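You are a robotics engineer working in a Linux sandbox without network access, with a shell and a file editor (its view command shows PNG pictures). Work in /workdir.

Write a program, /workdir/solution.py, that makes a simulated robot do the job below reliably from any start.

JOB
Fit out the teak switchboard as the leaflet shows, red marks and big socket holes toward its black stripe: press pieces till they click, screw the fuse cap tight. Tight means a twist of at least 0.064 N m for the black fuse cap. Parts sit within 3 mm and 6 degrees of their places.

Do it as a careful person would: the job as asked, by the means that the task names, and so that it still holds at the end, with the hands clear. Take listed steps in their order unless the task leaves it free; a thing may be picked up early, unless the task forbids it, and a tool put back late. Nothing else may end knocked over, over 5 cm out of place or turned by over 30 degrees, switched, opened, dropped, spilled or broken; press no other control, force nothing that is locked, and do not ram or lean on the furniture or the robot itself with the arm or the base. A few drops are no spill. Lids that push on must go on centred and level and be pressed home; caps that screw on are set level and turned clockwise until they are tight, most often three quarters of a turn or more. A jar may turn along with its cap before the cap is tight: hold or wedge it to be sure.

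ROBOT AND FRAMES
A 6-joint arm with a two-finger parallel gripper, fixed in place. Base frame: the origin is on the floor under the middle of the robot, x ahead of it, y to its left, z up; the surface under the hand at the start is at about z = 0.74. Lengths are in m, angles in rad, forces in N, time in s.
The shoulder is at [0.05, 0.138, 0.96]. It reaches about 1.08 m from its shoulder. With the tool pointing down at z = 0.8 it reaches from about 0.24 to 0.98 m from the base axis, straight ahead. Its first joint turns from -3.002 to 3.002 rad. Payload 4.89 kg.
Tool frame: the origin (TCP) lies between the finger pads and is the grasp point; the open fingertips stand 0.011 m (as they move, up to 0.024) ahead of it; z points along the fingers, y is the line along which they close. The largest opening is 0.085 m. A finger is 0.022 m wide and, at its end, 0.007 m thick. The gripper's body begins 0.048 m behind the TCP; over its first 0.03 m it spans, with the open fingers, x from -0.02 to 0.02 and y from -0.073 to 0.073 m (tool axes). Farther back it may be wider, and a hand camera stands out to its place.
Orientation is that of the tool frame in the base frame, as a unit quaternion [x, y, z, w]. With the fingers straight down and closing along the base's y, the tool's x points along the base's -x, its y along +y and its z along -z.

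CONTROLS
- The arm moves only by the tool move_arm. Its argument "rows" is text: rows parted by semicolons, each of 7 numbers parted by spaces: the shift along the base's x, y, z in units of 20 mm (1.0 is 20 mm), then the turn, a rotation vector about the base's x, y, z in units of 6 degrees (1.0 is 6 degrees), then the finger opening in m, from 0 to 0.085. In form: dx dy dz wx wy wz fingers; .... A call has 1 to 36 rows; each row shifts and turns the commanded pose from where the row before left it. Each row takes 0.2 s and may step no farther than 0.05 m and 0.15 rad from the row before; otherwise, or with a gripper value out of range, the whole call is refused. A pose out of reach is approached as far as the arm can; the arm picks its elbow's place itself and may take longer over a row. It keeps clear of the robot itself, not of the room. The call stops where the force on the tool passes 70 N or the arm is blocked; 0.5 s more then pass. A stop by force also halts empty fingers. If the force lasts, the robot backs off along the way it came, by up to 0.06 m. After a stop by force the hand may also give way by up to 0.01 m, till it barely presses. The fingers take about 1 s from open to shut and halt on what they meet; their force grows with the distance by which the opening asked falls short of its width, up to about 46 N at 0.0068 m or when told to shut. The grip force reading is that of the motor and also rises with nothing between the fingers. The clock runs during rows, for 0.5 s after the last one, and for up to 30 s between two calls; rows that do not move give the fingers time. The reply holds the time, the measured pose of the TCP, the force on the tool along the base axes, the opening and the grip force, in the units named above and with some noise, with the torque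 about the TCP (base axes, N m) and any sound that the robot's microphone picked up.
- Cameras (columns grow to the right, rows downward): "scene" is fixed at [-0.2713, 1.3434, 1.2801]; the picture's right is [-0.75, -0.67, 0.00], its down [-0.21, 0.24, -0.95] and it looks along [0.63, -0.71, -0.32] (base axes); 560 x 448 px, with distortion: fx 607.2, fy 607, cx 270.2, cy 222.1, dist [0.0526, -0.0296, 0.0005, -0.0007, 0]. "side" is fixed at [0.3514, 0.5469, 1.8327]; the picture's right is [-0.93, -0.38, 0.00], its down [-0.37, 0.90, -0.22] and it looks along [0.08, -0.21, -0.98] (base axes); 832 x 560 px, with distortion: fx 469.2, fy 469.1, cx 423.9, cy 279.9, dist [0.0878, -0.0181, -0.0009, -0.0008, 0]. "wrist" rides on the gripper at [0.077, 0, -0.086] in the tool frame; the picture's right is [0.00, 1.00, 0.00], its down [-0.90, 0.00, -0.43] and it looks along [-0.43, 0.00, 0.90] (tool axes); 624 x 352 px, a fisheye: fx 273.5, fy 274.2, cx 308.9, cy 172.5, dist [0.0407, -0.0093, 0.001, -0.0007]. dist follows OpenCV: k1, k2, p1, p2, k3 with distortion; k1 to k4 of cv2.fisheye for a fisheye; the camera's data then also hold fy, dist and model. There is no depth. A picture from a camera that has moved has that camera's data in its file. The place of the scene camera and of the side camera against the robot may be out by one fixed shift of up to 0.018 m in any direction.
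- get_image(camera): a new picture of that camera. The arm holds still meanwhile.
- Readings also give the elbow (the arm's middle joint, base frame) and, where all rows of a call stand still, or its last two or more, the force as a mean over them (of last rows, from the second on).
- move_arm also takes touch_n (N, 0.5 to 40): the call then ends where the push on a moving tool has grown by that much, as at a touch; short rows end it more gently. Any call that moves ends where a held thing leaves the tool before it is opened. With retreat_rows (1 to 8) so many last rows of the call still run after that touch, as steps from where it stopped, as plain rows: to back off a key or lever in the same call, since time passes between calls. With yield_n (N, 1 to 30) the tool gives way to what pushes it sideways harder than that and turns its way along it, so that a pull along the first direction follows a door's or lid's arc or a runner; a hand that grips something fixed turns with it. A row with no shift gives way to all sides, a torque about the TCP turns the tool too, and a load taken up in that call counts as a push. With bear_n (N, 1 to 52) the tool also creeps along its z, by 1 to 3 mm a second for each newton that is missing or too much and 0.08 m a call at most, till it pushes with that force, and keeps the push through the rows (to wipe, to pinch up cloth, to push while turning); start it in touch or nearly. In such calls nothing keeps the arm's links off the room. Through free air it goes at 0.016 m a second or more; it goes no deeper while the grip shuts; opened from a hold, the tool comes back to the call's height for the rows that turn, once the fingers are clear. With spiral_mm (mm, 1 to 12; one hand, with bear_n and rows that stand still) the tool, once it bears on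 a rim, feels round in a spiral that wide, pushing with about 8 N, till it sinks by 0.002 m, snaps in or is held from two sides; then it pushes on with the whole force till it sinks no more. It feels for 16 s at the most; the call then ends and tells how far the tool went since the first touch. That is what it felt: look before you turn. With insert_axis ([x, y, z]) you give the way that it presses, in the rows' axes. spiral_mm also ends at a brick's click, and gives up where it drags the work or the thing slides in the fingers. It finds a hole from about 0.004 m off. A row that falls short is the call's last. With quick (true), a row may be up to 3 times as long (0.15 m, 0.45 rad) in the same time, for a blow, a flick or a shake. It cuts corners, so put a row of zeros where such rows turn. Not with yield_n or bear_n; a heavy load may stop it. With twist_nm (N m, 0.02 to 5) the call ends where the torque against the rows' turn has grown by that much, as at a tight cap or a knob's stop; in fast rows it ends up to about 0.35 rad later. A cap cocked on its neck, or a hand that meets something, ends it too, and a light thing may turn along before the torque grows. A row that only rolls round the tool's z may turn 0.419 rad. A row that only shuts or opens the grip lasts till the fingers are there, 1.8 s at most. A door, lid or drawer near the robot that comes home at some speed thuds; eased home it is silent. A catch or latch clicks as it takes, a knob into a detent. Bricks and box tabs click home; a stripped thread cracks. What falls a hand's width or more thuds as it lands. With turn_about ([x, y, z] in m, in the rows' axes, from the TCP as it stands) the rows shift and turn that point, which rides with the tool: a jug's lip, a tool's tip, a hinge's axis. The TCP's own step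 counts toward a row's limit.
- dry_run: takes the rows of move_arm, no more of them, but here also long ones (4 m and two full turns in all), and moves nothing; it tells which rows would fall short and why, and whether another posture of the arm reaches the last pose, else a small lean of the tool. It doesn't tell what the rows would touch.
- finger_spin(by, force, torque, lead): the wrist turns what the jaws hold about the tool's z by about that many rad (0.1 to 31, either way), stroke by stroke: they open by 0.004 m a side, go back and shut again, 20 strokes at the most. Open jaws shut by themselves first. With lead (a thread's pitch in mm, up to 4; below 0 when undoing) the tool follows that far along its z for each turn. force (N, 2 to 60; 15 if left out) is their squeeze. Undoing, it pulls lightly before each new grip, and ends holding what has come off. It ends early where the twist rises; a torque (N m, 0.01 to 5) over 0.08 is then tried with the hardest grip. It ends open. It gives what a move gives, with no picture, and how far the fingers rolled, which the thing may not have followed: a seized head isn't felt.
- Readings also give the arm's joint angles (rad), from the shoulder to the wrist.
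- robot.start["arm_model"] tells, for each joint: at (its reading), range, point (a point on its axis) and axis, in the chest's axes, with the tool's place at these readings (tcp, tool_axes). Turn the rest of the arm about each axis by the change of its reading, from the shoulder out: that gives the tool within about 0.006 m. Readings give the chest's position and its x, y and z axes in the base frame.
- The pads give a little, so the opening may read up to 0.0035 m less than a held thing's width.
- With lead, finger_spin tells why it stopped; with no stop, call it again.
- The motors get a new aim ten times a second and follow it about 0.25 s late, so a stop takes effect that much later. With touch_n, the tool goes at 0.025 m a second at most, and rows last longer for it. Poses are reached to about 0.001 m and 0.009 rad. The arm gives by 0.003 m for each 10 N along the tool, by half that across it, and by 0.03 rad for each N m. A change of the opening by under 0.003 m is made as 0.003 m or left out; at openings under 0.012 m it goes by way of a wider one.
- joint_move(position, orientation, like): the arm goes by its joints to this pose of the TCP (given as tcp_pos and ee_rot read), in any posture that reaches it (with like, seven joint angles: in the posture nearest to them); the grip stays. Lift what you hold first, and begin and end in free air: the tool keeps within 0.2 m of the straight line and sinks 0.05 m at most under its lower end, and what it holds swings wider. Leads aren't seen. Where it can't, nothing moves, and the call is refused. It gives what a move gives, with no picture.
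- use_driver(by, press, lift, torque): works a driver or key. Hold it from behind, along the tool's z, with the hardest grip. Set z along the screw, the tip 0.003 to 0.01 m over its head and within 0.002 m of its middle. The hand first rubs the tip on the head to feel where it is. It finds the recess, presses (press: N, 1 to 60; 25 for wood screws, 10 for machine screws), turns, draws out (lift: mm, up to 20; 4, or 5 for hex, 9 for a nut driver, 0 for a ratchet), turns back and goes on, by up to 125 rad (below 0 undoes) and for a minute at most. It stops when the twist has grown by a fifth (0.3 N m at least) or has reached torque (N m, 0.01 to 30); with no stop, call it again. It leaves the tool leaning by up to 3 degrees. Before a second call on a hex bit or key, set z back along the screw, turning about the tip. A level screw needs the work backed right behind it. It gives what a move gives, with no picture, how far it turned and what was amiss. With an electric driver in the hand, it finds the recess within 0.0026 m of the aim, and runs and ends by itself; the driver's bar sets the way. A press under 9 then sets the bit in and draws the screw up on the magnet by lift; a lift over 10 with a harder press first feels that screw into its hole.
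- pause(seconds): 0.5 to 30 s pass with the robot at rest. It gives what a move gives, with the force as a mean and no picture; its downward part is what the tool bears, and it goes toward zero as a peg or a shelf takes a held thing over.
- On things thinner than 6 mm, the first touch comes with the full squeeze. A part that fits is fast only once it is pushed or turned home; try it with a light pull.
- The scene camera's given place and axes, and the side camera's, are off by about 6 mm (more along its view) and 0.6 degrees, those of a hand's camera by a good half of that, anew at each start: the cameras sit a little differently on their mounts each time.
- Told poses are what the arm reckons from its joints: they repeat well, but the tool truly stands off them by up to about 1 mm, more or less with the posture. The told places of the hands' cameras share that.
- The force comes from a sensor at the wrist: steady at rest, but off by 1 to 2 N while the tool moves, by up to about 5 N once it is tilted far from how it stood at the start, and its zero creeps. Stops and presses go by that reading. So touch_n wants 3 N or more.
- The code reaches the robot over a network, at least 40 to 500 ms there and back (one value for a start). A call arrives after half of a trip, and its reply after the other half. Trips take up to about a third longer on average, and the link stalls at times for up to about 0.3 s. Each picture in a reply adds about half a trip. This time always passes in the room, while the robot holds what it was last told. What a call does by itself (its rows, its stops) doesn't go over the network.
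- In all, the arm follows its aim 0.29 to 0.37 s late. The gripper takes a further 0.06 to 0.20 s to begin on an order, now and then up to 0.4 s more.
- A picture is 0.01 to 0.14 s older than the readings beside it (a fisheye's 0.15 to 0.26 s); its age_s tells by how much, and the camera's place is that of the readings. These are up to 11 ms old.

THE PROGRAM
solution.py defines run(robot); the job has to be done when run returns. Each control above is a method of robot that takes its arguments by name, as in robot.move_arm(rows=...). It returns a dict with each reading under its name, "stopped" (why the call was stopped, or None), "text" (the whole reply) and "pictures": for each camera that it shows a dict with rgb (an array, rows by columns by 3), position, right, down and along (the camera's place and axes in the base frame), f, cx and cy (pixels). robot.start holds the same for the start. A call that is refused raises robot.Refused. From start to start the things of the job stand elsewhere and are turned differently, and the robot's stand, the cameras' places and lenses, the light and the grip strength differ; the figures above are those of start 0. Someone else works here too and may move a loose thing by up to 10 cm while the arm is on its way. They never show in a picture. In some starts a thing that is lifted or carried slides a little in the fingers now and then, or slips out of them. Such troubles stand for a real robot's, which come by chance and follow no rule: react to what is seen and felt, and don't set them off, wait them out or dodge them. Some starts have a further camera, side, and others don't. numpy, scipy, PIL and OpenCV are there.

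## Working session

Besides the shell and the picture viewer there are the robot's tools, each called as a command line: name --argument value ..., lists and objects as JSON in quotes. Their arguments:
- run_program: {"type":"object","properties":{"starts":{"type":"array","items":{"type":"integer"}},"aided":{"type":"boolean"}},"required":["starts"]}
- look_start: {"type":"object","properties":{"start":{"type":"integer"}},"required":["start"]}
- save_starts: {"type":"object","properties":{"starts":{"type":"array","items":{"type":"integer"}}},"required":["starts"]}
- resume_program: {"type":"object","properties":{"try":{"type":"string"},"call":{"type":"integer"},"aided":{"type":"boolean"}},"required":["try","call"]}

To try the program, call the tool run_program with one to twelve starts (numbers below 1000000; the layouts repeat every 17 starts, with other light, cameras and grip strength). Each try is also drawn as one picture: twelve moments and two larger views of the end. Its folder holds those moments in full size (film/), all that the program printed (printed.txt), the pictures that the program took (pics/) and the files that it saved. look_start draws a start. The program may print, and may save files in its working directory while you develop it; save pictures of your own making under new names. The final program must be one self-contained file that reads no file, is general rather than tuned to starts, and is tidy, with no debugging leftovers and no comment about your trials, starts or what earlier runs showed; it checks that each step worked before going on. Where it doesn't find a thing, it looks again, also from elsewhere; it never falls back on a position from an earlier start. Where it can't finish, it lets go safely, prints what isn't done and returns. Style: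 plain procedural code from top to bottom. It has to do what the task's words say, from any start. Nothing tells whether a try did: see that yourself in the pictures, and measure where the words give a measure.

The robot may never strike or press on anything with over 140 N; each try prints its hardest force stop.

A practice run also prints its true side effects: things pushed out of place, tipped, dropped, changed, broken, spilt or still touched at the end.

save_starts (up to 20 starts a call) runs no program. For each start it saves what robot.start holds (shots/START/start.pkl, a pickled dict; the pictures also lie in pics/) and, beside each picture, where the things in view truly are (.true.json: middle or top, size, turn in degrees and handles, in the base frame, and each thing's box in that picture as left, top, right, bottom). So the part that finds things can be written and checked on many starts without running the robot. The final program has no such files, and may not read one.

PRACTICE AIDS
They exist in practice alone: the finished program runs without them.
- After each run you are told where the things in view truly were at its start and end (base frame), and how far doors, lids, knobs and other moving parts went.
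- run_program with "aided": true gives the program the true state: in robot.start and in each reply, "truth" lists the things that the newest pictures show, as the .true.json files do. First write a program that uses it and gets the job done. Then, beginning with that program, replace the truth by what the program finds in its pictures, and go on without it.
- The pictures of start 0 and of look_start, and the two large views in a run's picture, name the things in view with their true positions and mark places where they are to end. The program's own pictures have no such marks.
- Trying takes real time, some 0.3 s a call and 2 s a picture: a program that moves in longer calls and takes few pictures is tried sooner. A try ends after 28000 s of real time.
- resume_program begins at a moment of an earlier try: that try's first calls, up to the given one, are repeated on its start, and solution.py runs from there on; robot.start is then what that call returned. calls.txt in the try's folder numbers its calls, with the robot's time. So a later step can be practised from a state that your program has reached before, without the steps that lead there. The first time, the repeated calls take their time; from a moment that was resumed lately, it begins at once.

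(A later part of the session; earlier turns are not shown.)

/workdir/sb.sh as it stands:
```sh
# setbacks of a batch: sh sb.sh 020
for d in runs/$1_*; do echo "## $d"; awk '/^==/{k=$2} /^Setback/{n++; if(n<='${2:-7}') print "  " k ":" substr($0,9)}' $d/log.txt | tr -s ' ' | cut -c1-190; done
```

run_program --starts '[210,211,212,213,214,215,216,200,205,208]' --aided true

```text
start 210: the program ran to its end; ended at 1669 s after 779 calls; force stops 0; side effects: none; picture: runs/021_start210/film.png
truly, at the start (base frame, m): cartridge fuse middle [0.57, 0.68, 0.756], turned -90.0 degrees; socket module middle [0.688, -0.004, 0.756], turned 42.0 degrees; socket module middle [0.777, 0.232, 0.756], turned 171.0 degrees; rocker switch module middle [0.887, 0.148, 0.752], turned -71.0 degrees; rocker switch module middle [0.85, 0.32, 0.752], turned -41.0 degrees; rocker switch module middle [0.731, -0.091, 0.752], turned 44.0 degrees; rocker switch module middle [0.539, 0.28, 0.752], turned 88.0 degrees; rocker switch module middle [0.542, -0.027, 0.752], turned 55.0 degrees; rocker switch module middle [0.763, 0.151, 0.752], turned -51.0 degrees; fan regulator middle [0.648, 0.211, 0.761], turned 47.0 degrees; blue bell push middle [0.62, -0.085, 0.752], turned -30.0 degrees; blank module middle [0.762, 0.078, 0.752], turned -42.0 degrees; red pilot lamp middle [0.554, 0.094, 0.752], turned 19.0 degrees; fuse holder middle [0.689, 0.097, 0.752], turned -12.0 degrees; beige cover frame middle [0.837, 0.719, 0.757], turned -97.0 degrees; beige cover frame middle [0.697, 0.721, 0.757], turned -93.0 degrees
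truly, at the end (base frame, m): cartridge fuse middle [0.743, 0.473, 0.801], turned 178.0 degrees; socket module middle [0.743, 0.335, 0.781], turned -90.0 degrees; socket module middle [0.743, 0.41, 0.781], turned -90.0 degrees; rocker switch module middle [0.743, 0.448, 0.783], turned -90.0 degrees; rocker switch module middle [0.657, 0.423, 0.783], turned -90.0 degrees; rocker switch module middle [0.657, 0.448, 0.783], turned -90.0 degrees; rocker switch module middle [0.657, 0.473, 0.783], turned -90.0 degrees; rocker switch module middle [0.657, 0.498, 0.783], turned -90.0 degrees; rocker switch module middle [0.743, 0.373, 0.783], turned -90.0 degrees; fan regulator middle [0.657, 0.385, 0.787], turned 90.0 degrees; blue bell push middle [0.657, 0.348, 0.783], turned 90.0 degrees; blank module middle [0.657, 0.322, 0.781], turned -90.0 degrees; red pilot lamp middle [0.743, 0.498, 0.783], turned -91.0 degrees; fuse holder middle [0.743, 0.473, 0.785], turned -90.0 degrees; beige cover frame middle [0.743, 0.41, 0.789], turned -90.0 degrees; beige cover frame middle [0.657, 0.41, 0.789], turned -90.0 degrees
The switchboard is fitted out.

start 211: the program ran to its end; ended at 1420 s after 712 calls; force stops 0; side effects: none; picture: runs/021_start211/film.png
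truly, at the start (base frame, m): cartridge fuse middle [0.57, 0.18, 0.756], turned -90.0 degrees; socket module middle [0.551, -0.336, 0.756], turned -1.0 degrees; socket module middle [0.543, -0.51, 0.756], turned 157.0 degrees; rocker switch module middle [0.528, -0.256, 0.752], turned 147.0 degrees; rocker switch module middle [0.524, -0.408, 0.752], turned 164.0 degrees; rocker switch module middle [0.52, -0.067, 0.752], turned 165.0 degrees; rocker switch module middle [0.629, -0.352, 0.752], turned 124.0 degrees; rocker switch module middle [0.716, -0.378, 0.752], turned -172.0 degrees; rocker switch module middle [0.843, -0.391, 0.752], turned 150.0 degrees; fan regulator middle [0.553, -0.612, 0.761], turned -1.0 degrees; blue bell push middle [0.769, -0.51, 0.752], turned 161.0 degrees; blank module middle [0.646, -0.283, 0.752], turned -92.0 degrees; red pilot lamp middle [0.715, -0.287, 0.752], turned -135.0 degrees; fuse holder middle [0.838, -0.294, 0.752], turned 168.0 degrees; beige cover frame middle [0.797, 0.184, 0.757], turned -86.0 degrees; beige cover frame middle [0.668, 0.206, 0.757], turned -92.0 degrees
truly, at the end (base frame, m): socket module middle [0.743, -0.09, 0.781], turned -90.0 degrees; socket module middle [0.743, -0.165, 0.781], turned -90.0 degrees; rocker switch module middle [0.657, -0.027, 0.783], turned -90.0 degrees; rocker switch module middle [0.657, -0.077, 0.783], turned -90.0 degrees; rocker switch module middle [0.657, -0.002, 0.783], turned -90.0 degrees; rocker switch module middle [0.743, -0.052, 0.783], turned -90.0 degrees; rocker switch module middle [0.657, -0.052, 0.783], turned -90.0 degrees; rocker switch module middle [0.743, -0.127, 0.783], turned -90.0 degrees; fan regulator middle [0.657, -0.115, 0.787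], turned 90.0 degrees; blue bell push middle [0.657, -0.152, 0.783], turned 90.0 degrees; blank module middle [0.657, -0.177, 0.781], turned -90.0 degrees; red pilot lamp middle [0.743, -0.002, 0.783], turned -90.0 degrees; fuse holder middle [0.743, -0.027, 0.785], turned -91.0 degrees; beige cover frame middle [0.657, -0.09, 0.789], turned -90.0 degrees; beige cover frame middle [0.743, -0.09, 0.789], turned -90.0 degrees; regulator knob middle [0.657, -0.115, 0.806], turned -145.0 degrees
The switchboard is fitted out.

start 212: the program ran to its end; ended at 1585 s after 706 calls; force stops 0; side effects: none; picture: runs/021_start212/film.png
truly, at the start (base frame, m): cartridge fuse middle [0.47, 0.58, 0.756], turned -90.0 degrees; socket module middle [0.428, 0.017, 0.756], turned 56.0 degrees; socket module middle [0.434, 0.324, 0.756], turned 82.0 degrees; rocker switch module middle [0.51, -0.052, 0.752], turned -136.0 degrees; rocker switch module middle [0.54, 0.128, 0.752], turned 53.0 degrees; rocker switch module middle [0.808, -0.101, 0.752], turned -161.0 degrees; rocker switch module middle [0.71, -0.189, 0.752], turned -114.0 degrees; rocker switch module middle [0.619, -0.078, 0.752], turned -103.0 degrees; rocker switch module middle [0.451, -0.188, 0.752], turned 113.0 degrees; fan regulator middle [0.431, 0.205, 0.761], turned -31.0 degrees; blue bell push middle [0.416, -0.064, 0.752], turned 52.0 degrees; blank module middle [0.646, 0.048, 0.752], turned 56.0 degrees; red pilot lamp middle [0.59, -0.148, 0.752], turned -180.0 degrees; fuse holder middle [0.699, 0.115, 0.752], turned 9.0 degrees; beige cover frame middle [0.771, 0.631, 0.752], turned -76.0 degrees; beige cover frame middle [0.576, 0.621, 0.757], turned -85.0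 degrees
truly, at the end (base frame, m): socket module middle [0.643, 0.235, 0.781], turned -90.0 degrees; socket module middle [0.643, 0.31, 0.781], turned -90.0 degrees; rocker switch module middle [0.557, 0.398, 0.783], turned -90.0 degrees; rocker switch module middle [0.643, 0.272, 0.783], turned -90.0 degrees; rocker switch module middle [0.557, 0.373, 0.783], turned -90.0 degrees; rocker switch module middle [0.557, 0.323, 0.783], turned -90.0 degrees; rocker switch module middle [0.643, 0.348, 0.783], turned -90.0 degrees; rocker switch module middle [0.557, 0.348, 0.783], turned -90.0 degrees; fan regulator middle [0.557, 0.285, 0.787], turned -90.0 degrees; blue bell push middle [0.557, 0.248, 0.783], turned 90.0 degrees; blank module middle [0.557, 0.223, 0.781], turned 90.0 degrees; red pilot lamp middle [0.643, 0.398, 0.783], turned -90.0 degrees; fuse holder middle [0.643, 0.373, 0.785], turned 91.0 degrees; beige cover frame middle [0.643, 0.31, 0.789], turned -90.0 degrees; beige cover frame middle [0.557, 0.31, 0.789], turned -90.0 degrees; regulator knob middle [0.557, 0.285, 0.806], turned 106.0 degrees
The switchboard is fitted out.

start 213: the program ran to its end; ended at 1589 s after 745 calls; force stops 0; side effects: none; picture: runs/021_start213/film.png
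truly, at the start (base frame, m): cartridge fuse middle [0.52, 0.73, 0.756], turned -90.0 degrees; socket module middle [0.561, 0.122, 0.756], turned 94.0 degrees; socket module middle [0.459, 0.26, 0.756], turned 45.0 degrees; rocker switch module middle [0.491, 0.39, 0.752], turned -120.0 degrees; rocker switch module middle [0.508, -0.036, 0.752], turned 132.0 degrees; rocker switch module middle [0.64, 0.304, 0.755], turned -112.0 degrees; rocker switch module middle [0.565, 0.042, 0.752], turned 160.0 degrees; rocker switch module middle [0.592, 0.242, 0.752], turned 97.0 degrees; rocker switch module middle [0.725, 0.274, 0.752], turned -22.0 degrees; fan regulator middle [0.796, 0.29, 0.761], turned 152.0 degrees; blue bell push middle [0.728, 0.08, 0.752], turned -143.0 degrees; blank module middle [0.82, 0.424, 0.752], turned -67.0 degrees; red pilot lamp middle [0.64, 0.092, 0.752], turned 48.0 degrees; fuse holder middle [0.796, 0.514, 0.752], turned 159.0 degrees; beige cover frame middle [0.745, 0.734, 0.757], turned -94.0 degrees; beige cover frame middle [0.62, 0.779, 0.757], turned -88.0 degrees
truly, at the end (base frame, m): socket module middle [0.693, 0.46, 0.781], turned -90.0 degrees; socket module middle [0.693, 0.385, 0.781], turned -90.0 degrees; rocker switch module middle [0.607, 0.523, 0.783], turned -90.0 degrees; rocker switch module middle [0.607, 0.498, 0.783], turned -90.0 degrees; rocker switch module middle [0.607, 0.473, 0.783], turned -90.0 degrees; rocker switch module middle [0.607, 0.548, 0.783], turned -90.0 degrees; rocker switch module middle [0.693, 0.423, 0.783], turned -90.0 degrees; rocker switch module middle [0.693, 0.498, 0.783], turned -90.0 degrees; fan regulator middle [0.607, 0.435, 0.787], turned -90.0 degrees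; blue bell push middle [0.607, 0.398, 0.783], turned -90.0 degrees; blank module middle [0.607, 0.373, 0.781], turned -90.0 degrees; red pilot lamp middle [0.693, 0.548, 0.783], turned -91.0 degrees; fuse holder middle [0.693, 0.523, 0.785], turned -91.0 degrees; beige cover frame middle [0.607, 0.46, 0.789], turned -90.0 degrees; beige cover frame middle [0.693, 0.46, 0.789], turned -90.0 degrees; regulator knob middle [0.607, 0.435, 0.806], turned -17.0 degrees
The switchboard is fitted out.

start 214: the program ran to its end; ended at 1643 s after 738 calls; force stops 0; side effects: none; picture: runs/021_start214/film.png
truly, at the start (base frame, m): cartridge fuse middle [0.849, 0.042, 0.756], turned -135.0 degrees; socket module middle [0.571, -0.544, 0.756], turned 41.0 degrees; socket module middle [0.423, -0.419, 0.756], turned 136.0 degrees; rocker switch module middle [0.38, -0.464, 0.752], turned 20.0 degrees; rocker switch module middle [0.475, -0.238, 0.752], turned -62.0 degrees; rocker switch module middle [0.84, -0.362, 0.752], turned -2.0 degrees; rocker switch module middle [0.261, -0.482, 0.752], turned 99.0 degrees; rocker switch module middle [0.598, -0.177, 0.752], turned 139.0 degrees; rocker switch module middle [0.604, -0.446, 0.752], turned 91.0 degrees; fan regulator middle [0.716, -0.484, 0.761], turned 140.0 degrees; blue bell push middle [0.429, -0.32, 0.752], turned -48.0 degrees; blank module middle [0.521, -0.347, 0.752], turned -50.0 degrees; red pilot lamp middle [0.67, -0.381, 0.752], turned -177.0 degrees; fuse holder middle [0.502, -0.45, 0.752], turned -26.0 degrees; beige cover frame middle [1.055, -0.095, 0.757], turned -135.0 degrees; beige cover frame middle [0.965, -0.004, 0.757], turned -137.0 degrees
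truly, at the end (base frame, m): socket module middle [0.78, -0.271, 0.781], turned -135.0 degrees; socket module middle [0.727, -0.324, 0.781], turned -135.0 degrees; rocker switch module middle [0.781, -0.149, 0.783], turned -135.0 degrees; rocker switch module middle [0.763, -0.166, 0.783], turned -135.0 degrees; rocker switch module middle [0.807, -0.245, 0.783], turned -135.0 degrees; rocker switch module middle [0.728, -0.202, 0.783], turned -135.0 degrees; rocker switch module middle [0.746, -0.184, 0.783], turned -135.0 degrees; rocker switch module middle [0.754, -0.298, 0.783], turned -135.0 degrees; fan regulator middle [0.701, -0.228, 0.787], turned -135.0 degrees; blue bell push middle [0.675, -0.255, 0.783], turned -136.0 degrees; blank module middle [0.657, -0.272, 0.781], turned 45.0 degrees; red pilot lamp middle [0.842, -0.209, 0.783], turned -135.0 degrees; fuse holder middle [0.824, -0.227, 0.785], turned 45.0 degrees; beige cover frame middle [0.719, -0.21, 0.789], turned -135.0 degrees; beige cover frame middle [0.78, -0.271, 0.789], turned -135.0 degrees; regulator knob middle [0.701, -0.228, 0.806], turned 174.0 degrees
The switchboard is fitted out.

start 215: the program ran to its end; ended at 1484 s after 767 calls; force stops 1, the hardest at 70 N; side effects: none; picture: runs/021_start215/film.png
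truly, at the start (base frame, m): cartridge fuse middle [0.52, 0.63, 0.756], turned -90.0 degrees; socket module middle [0.629, -0.047, 0.756], turned 77.0 degrees; socket module middle [0.596, 0.028, 0.756], turned -8.0 degrees; rocker switch module middle [0.615, -0.159, 0.752], turned -73.0 degrees; rocker switch module middle [0.51, -0.105, 0.752], turned 3.0 degrees; rocker switch module middle [0.697, 0.07, 0.752], turned 19.0 degrees; rocker switch module middle [0.501, 0.332, 0.752], turned 20.0 degrees; rocker switch module middle [0.484, 0.142, 0.752], turned -74.0 degrees; rocker switch module middle [0.859, 0.075, 0.752], turned -74.0 degrees; fan regulator middle [0.784, 0.207, 0.761], turned 28.0 degrees; blue bell push middle [0.865, -0.029, 0.752], turned 78.0 degrees; blank module middle [0.814, 0.352, 0.752], turned -31.0 degrees; red pilot lamp middle [0.64, 0.156, 0.752], turned 45.0 degrees; fuse holder middle [0.565, 0.176, 0.752], turned -100.0 degrees; beige cover frame middle [0.767, 0.655, 0.757], turned -88.0 degrees; beige cover frame middle [0.604, 0.673, 0.752], turned -90.0 degrees
truly, at the end (base frame, m): socket module middle [0.693, 0.285, 0.781], turned -90.0 degrees; socket module middle [0.693, 0.36, 0.781], turned -90.0 degrees; rocker switch module middle [0.607, 0.398, 0.783], turned -90.0 degrees; rocker switch module middle [0.607, 0.373, 0.783], turned -90.0 degrees; rocker switch module middle [0.607, 0.448, 0.783], turned -90.0 degrees; rocker switch module middle [0.693, 0.323, 0.783], turned -90.0 degrees; rocker switch module middle [0.693, 0.398, 0.783], turned -90.0 degrees; rocker switch module middle [0.607, 0.423, 0.783], turned -90.0 degrees; fan regulator middle [0.607, 0.335, 0.787], turned 90.0 degrees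; blue bell push middle [0.607, 0.298, 0.783], turned 90.0 degrees; blank module middle [0.607, 0.273, 0.781], turned -90.0 degrees; red pilot lamp middle [0.693, 0.448, 0.783], turned 90.0 degrees; fuse holder middle [0.693, 0.423, 0.785], turned -90.0 degrees; beige cover frame middle [0.607, 0.36, 0.789], turned -90.0 degrees; beige cover frame middle [0.693, 0.36, 0.789], turned -90.0 degrees; regulator knob middle [0.607, 0.335, 0.806], turned 107.0 degrees
The switchboard is fitted out.

start 216: the program ran to its end; ended at 1504 s after 740 calls; force stops 0; side effects: none; picture: runs/021_start216/film.png
truly, at the start (base frame, m): cartridge fuse middle [0.57, 0.63, 0.756], turned -90.0 degrees; socket module middle [0.854, -0.091, 0.756], turned 53.0 degrees; socket module middle [0.546, -0.005, 0.756], turned 23.0 degrees; rocker switch module middle [0.625, 0.145, 0.752], turned -32.0 degrees; rocker switch module middle [0.768, -0.037, 0.752], turned -136.0 degrees; rocker switch module middle [0.58, -0.124, 0.752], turned -152.0 degrees; rocker switch module middle [0.892, 0.102, 0.752], turned -152.0 degrees; rocker switch module middle [0.637, 0.007, 0.752], turned 39.0 degrees; rocker switch module middle [0.514, -0.134, 0.752], turned -145.0 degrees; fan regulator middle [0.527, 0.245, 0.761], turned -128.0 degrees; blue bell push middle [0.542, 0.124, 0.752], turned 23.0 degrees; blank module middle [0.808, 0.168, 0.752], turned -143.0 degrees; red pilot lamp middle [0.701, 0.089, 0.752], turned -27.0 degrees; fuse holder middle [0.771, 0.04, 0.752], turned -31.0 degrees; beige cover frame middle [0.799, 0.67, 0.757], turned -93.0 degrees; beige cover frame middle [0.685, 0.655, 0.757], turned -90.0 degrees
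truly, at the end (base frame, m): socket module middle [0.743, 0.285, 0.781], turned -90.0 degrees; socket module middle [0.743, 0.36, 0.781], turned -90.0 degrees; rocker switch module middle [0.743, 0.323, 0.783], turned -90.0 degrees; rocker switch module middle [0.743, 0.397, 0.783], turned -90.0 degrees; rocker switch module middle [0.657, 0.423, 0.783], turned -90.0 degrees; rocker switch module middle [0.657, 0.372, 0.783], turned -90.0 degrees; rocker switch module middle [0.657, 0.448, 0.783], turned -90.0 degrees; rocker switch module middle [0.657, 0.398, 0.783], turned -90.0 degrees; fan regulator middle [0.657, 0.335, 0.787], turned -90.0 degrees; blue bell push middle [0.657, 0.297, 0.783], turned 90.0 degrees; blank module middle [0.657, 0.272, 0.781], turned 89.0 degrees; red pilot lamp middle [0.743, 0.448, 0.783], turned -90.0 degrees; fuse holder middle [0.743, 0.422, 0.785], turned -90.0 degrees; beige cover frame middle [0.743, 0.36, 0.789], turned -90.0 degrees; beige cover frame middle [0.657, 0.36, 0.789], turned -90.0 degrees; regulator knob middle [0.657, 0.335, 0.806], turned -99.0 degrees
The switchboard is fitted out.

start 200: the program ran to its end; ended at 1557 s after 807 calls; force stops 0; side effects: none; picture: runs/021_start200/film.png
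truly, at the start (base frame, m): cartridge fuse middle [0.62, 0.63, 0.756], turned -90.0 degrees; socket module middle [0.978, 0.09, 0.756], turned 53.0 degrees; socket module middle [0.624, 0.17, 0.756], turned 161.0 degrees; rocker switch module middle [0.92, -0.118, 0.752], turned 75.0 degrees; rocker switch module middle [0.553, 0.119, 0.752], turned 173.0 degrees; rocker switch module middle [0.597, 0.345, 0.752], turned -50.0 degrees; rocker switch module middle [0.613, -0.049, 0.752], turned 20.0 degrees; rocker switch module middle [0.788, 0.075, 0.752], turned 111.0 degrees; rocker switch module middle [0.759, 0.197, 0.752], turned 134.0 degrees; fan regulator middle [0.722, -0.143, 0.761], turned 63.0 degrees; blue bell push middle [0.622, -0.161, 0.752], turned -18.0 degrees; blank module middle [0.89, 0.334, 0.752], turned 8.0 degrees; red pilot lamp middle [0.887, 0.031, 0.752], turned 128.0 degrees; fuse holder middle [0.646, 0.078, 0.752], turned 153.0 degrees; beige cover frame middle [0.88, 0.668, 0.757], turned -89.0 degrees; beige cover frame middle [0.735, 0.655, 0.757], turned -90.0 degrees
truly, at the end (base frame, m): cartridge fuse middle [0.793, 0.422, 0.801], turned -180.0 degrees; socket module middle [0.793, 0.285, 0.781], turned -90.0 degrees; socket module middle [0.793, 0.36, 0.781], turned -90.0 degrees; rocker switch module middle [0.707, 0.398, 0.783], turned -90.0 degrees; rocker switch module middle [0.707, 0.423, 0.783], turned -90.0 degrees; rocker switch module middle [0.707, 0.448, 0.783], turned -90.0 degrees; rocker switch module middle [0.707, 0.373, 0.783], turned -90.0 degrees; rocker switch module middle [0.793, 0.323, 0.783], turned -90.0 degrees; rocker switch module middle [0.793, 0.398, 0.783], turned -90.0 degrees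; fan regulator middle [0.707, 0.335, 0.787], turned 90.0 degrees; blue bell push middle [0.707, 0.298, 0.783], turned 90.0 degrees; blank module middle [0.707, 0.273, 0.781], turned 90.0 degrees; red pilot lamp middle [0.793, 0.448, 0.783], turned -90.0 degrees; fuse holder middle [0.793, 0.423, 0.785], turned -91.0 degrees; beige cover frame middle [0.793, 0.36, 0.789], turned -90.0 degrees; beige cover frame middle [0.707, 0.36, 0.789], turned -90.0 degrees
The switchboard is fitted out.

start 205: the program ran to its end; ended at 1753 s after 847 calls; force stops 0; side effects: none; picture: runs/021_start205/film.png
truly, at the start (base frame, m): cartridge fuse middle [0.62, 0.63, 0.756], turned -90.0 degrees; socket module middle [0.83, 0.182, 0.756], turned 97.0 degrees; socket module middle [0.706, -0.197, 0.756], turned -61.0 degrees; rocker switch module middle [0.808, 0.024, 0.752], turned 173.0 degrees; rocker switch module middle [0.599, 0.277, 0.752], turned -47.0 degrees; rocker switch module middle [0.923, 0.325, 0.752], turned 24.0 degrees; rocker switch module middle [0.552, -0.011, 0.752], turned -119.0 degrees; rocker switch module middle [0.654, 0.201, 0.752], turned 47.0 degrees; rocker switch module middle [0.594, 0.069, 0.752], turned 84.0 degrees; fan regulator middle [0.744, 0.077, 0.761], turned -89.0 degrees; blue bell push middle [0.667, -0.04, 0.752], turned 66.0 degrees; blank module middle [0.677, 0.088, 0.752], turned 153.0 degrees; red pilot lamp middle [0.907, 0.03, 0.752], turned -83.0 degrees; fuse holder middle [0.916, 0.209, 0.752], turned -40.0 degrees; beige cover frame middle [0.855, 0.678, 0.757], turned -90.0 degrees; beige cover frame middle [0.705, 0.673, 0.757], turned -96.0 degrees
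truly, at the end (base frame, m): cartridge fuse middle [0.793, 0.423, 0.801], turned -177.0 degrees; socket module middle [0.793, 0.36, 0.781], turned -90.0 degrees; socket module middle [0.793, 0.285, 0.781], turned -90.0 degrees; rocker switch module middle [0.793, 0.398, 0.783], turned -90.0 degrees; rocker switch module middle [0.707, 0.448, 0.783], turned -90.0 degrees; rocker switch module middle [0.707, 0.373, 0.783], turned -90.0 degrees; rocker switch module middle [0.707, 0.398, 0.783], turned -90.0 degrees; rocker switch module middle [0.793, 0.323, 0.783], turned -90.0 degrees; rocker switch module middle [0.707, 0.423, 0.783], turned -90.0 degrees; fan regulator middle [0.707, 0.335, 0.787], turned -90.0 degrees; blue bell push middle [0.707, 0.298, 0.783], turned -90.0 degrees; blank module middle [0.707, 0.273, 0.781], turned -90.0 degrees; red pilot lamp middle [0.793, 0.448, 0.783], turned -89.0 degrees; fuse holder middle [0.793, 0.423, 0.785], turned -89.0 degrees; beige cover frame middle [0.793, 0.36, 0.789], turned -90.0 degrees; beige cover frame middle [0.707, 0.36, 0.789], turned -90.0 degrees
The switchboard is fitted out.

start 208: the program ran to its end; ended at 1562 s after 781 calls; force stops 0; side effects: none; picture: runs/021_start208/film.png
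truly, at the start (base frame, m): cartridge fuse middle [0.53, -0.205, 0.756], turned -135.0 degrees; socket module middle [0.246, -0.65, 0.756], turned -47.0 degrees; socket module middle [0.289, -0.402, 0.756], turned 41.0 degrees; rocker switch module middle [0.331, -0.834, 0.752], turned 175.0 degrees; rocker switch module middle [0.309, -0.696, 0.752], turned -72.0 degrees; rocker switch module middle [0.176, -0.798, 0.752], turned 85.0 degrees; rocker switch module middle [0.008, -0.694, 0.752], turned 141.0 degrees; rocker switch module middle [0.163, -0.508, 0.752], turned -37.0 degrees; rocker switch module middle [0.345, -0.617, 0.753], turned -123.0 degrees; fan regulator middle [0.21, -0.55, 0.761], turned 50.0 degrees; blue bell push middle [0.084, -0.775, 0.752], turned -111.0 degrees; blank module middle [0.255, -0.78, 0.752], turned 55.0 degrees; red pilot lamp middle [0.145, -0.618, 0.752], turned 77.0 degrees; fuse holder middle [0.449, -0.718, 0.752], turned 81.0 degrees; beige cover frame middle [0.714, -0.354, 0.757], turned -135.0 degrees; beige cover frame middle [0.629, -0.269, 0.757], turned -135.0 degrees
truly, at the end (base frame, m): socket module middle [0.409, -0.571, 0.781], turned -135.0 degrees; socket module middle [0.462, -0.518, 0.781], turned -135.0 degrees; rocker switch module middle [0.435, -0.545, 0.783], turned -135.0 degrees; rocker switch module middle [0.488, -0.492, 0.783], turned -135.0 degrees; rocker switch module middle [0.463, -0.396, 0.783], turned -135.0 degrees; rocker switch module middle [0.428, -0.431, 0.783], turned -135.0 degrees; rocker switch module middle [0.445, -0.414, 0.783], turned -135.0 degrees; rocker switch module middle [0.41, -0.449, 0.783], turned -135.0 degrees; fan regulator middle [0.383,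 -0.475, 0.787], turned 45.0 degrees; blue bell push middle [0.357, -0.502, 0.783], turned -135.0 degrees; blank module middle [0.339, -0.52, 0.781], turned 45.0 degrees; red pilot lamp middle [0.524, -0.457, 0.783], turned 45.0 degrees; fuse holder middle [0.506, -0.474, 0.785], turned 46.0 degrees; beige cover frame middle [0.401, -0.458, 0.789], turned -135.0 degrees; beige cover frame middle [0.462, -0.518, 0.789], turned -135.0 degrees; regulator knob middle [0.383, -0.475, 0.806], turned 110.0 degrees
The switchboard is fitted out.
```

```bash
cd /workdir && wc -l src/* && sh sb.sh 021 && ls runs | tail -12
```

```text
  212 src/1_models.py
  194 src/2_arm.py
  213 src/3_vision.py
  133 src/4_paths.py
   65 src/5_find.py
  282 src/6_survey.py
  284 src/7_handle.py
  166 src/8_job.py
 1549 total
## runs/021_start200
 rocker: the rocker slipped out of the fingers. call 144 t 262.6 view 43 at [164. -2. 130.]
 rocker: the rocker is no longer where it was. call 164 t 295.6 view 51 at [196. 167. 75.]
## runs/021_start205
 rocker: the camera cannot get a view. call 380 t 748.1 view 91 at [ 33. 92. 208.]
 bell: the bell slipped out of the fingers. call 523 t 1027.1 view 123 at [117. -52. 118.]
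 lamp: the lamp does not go in. call 650 t 1295.3 view 147 at [-75. 43. 95.]
## runs/021_start208
## runs/021_start210
 socket: the fingers missed the socket. call 71 t 136.0 view 30 at [178. 76. 89.]
## runs/021_start211
## runs/021_start212
## runs/021_start213
 blank: the blank is no longer where it was. call 435 t 857.5 view 101 at [ 27. 167. 75.]
 blank: the blank is no longer where it was. call 442 t 881.2 view 104 at [ 26. 167. 76.]
 blank: the blank is no longer where it was. call 449 t 905.5 view 107 at [ 26. 167. 76.]
 blank: the blank is no longer where it was. call 456 t 929.1 view 110 at [ 26. 167. 75.]
## runs/021_start214
## runs/021_start215
 rocker: the rocker does not go in. call 178 t 297.0 view 52 at [-25. 43. 96.]
 rocker: the rocker is no longer where it was. call 390 t 700.0 view 88 at [ 466. -147. 75.]
 rocker: the rocker is no longer where it was. call 397 t 717.5 view 91 at [ 466. -148. 75.]
 rocker: the rocker is no longer where it was. call 404 t 735.0 view 94 at [ 466. -147. 75.]
## runs/021_start216
 socket: the socket is no longer where it was. call 69 t 127.7 view 30 at [ 365. -154. 88.]
020_start208
020_start209
021_start200
021_start205
021_start208
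021_start210
021_start211
021_start212
021_start213
021_start214
021_start215
021_start216
```

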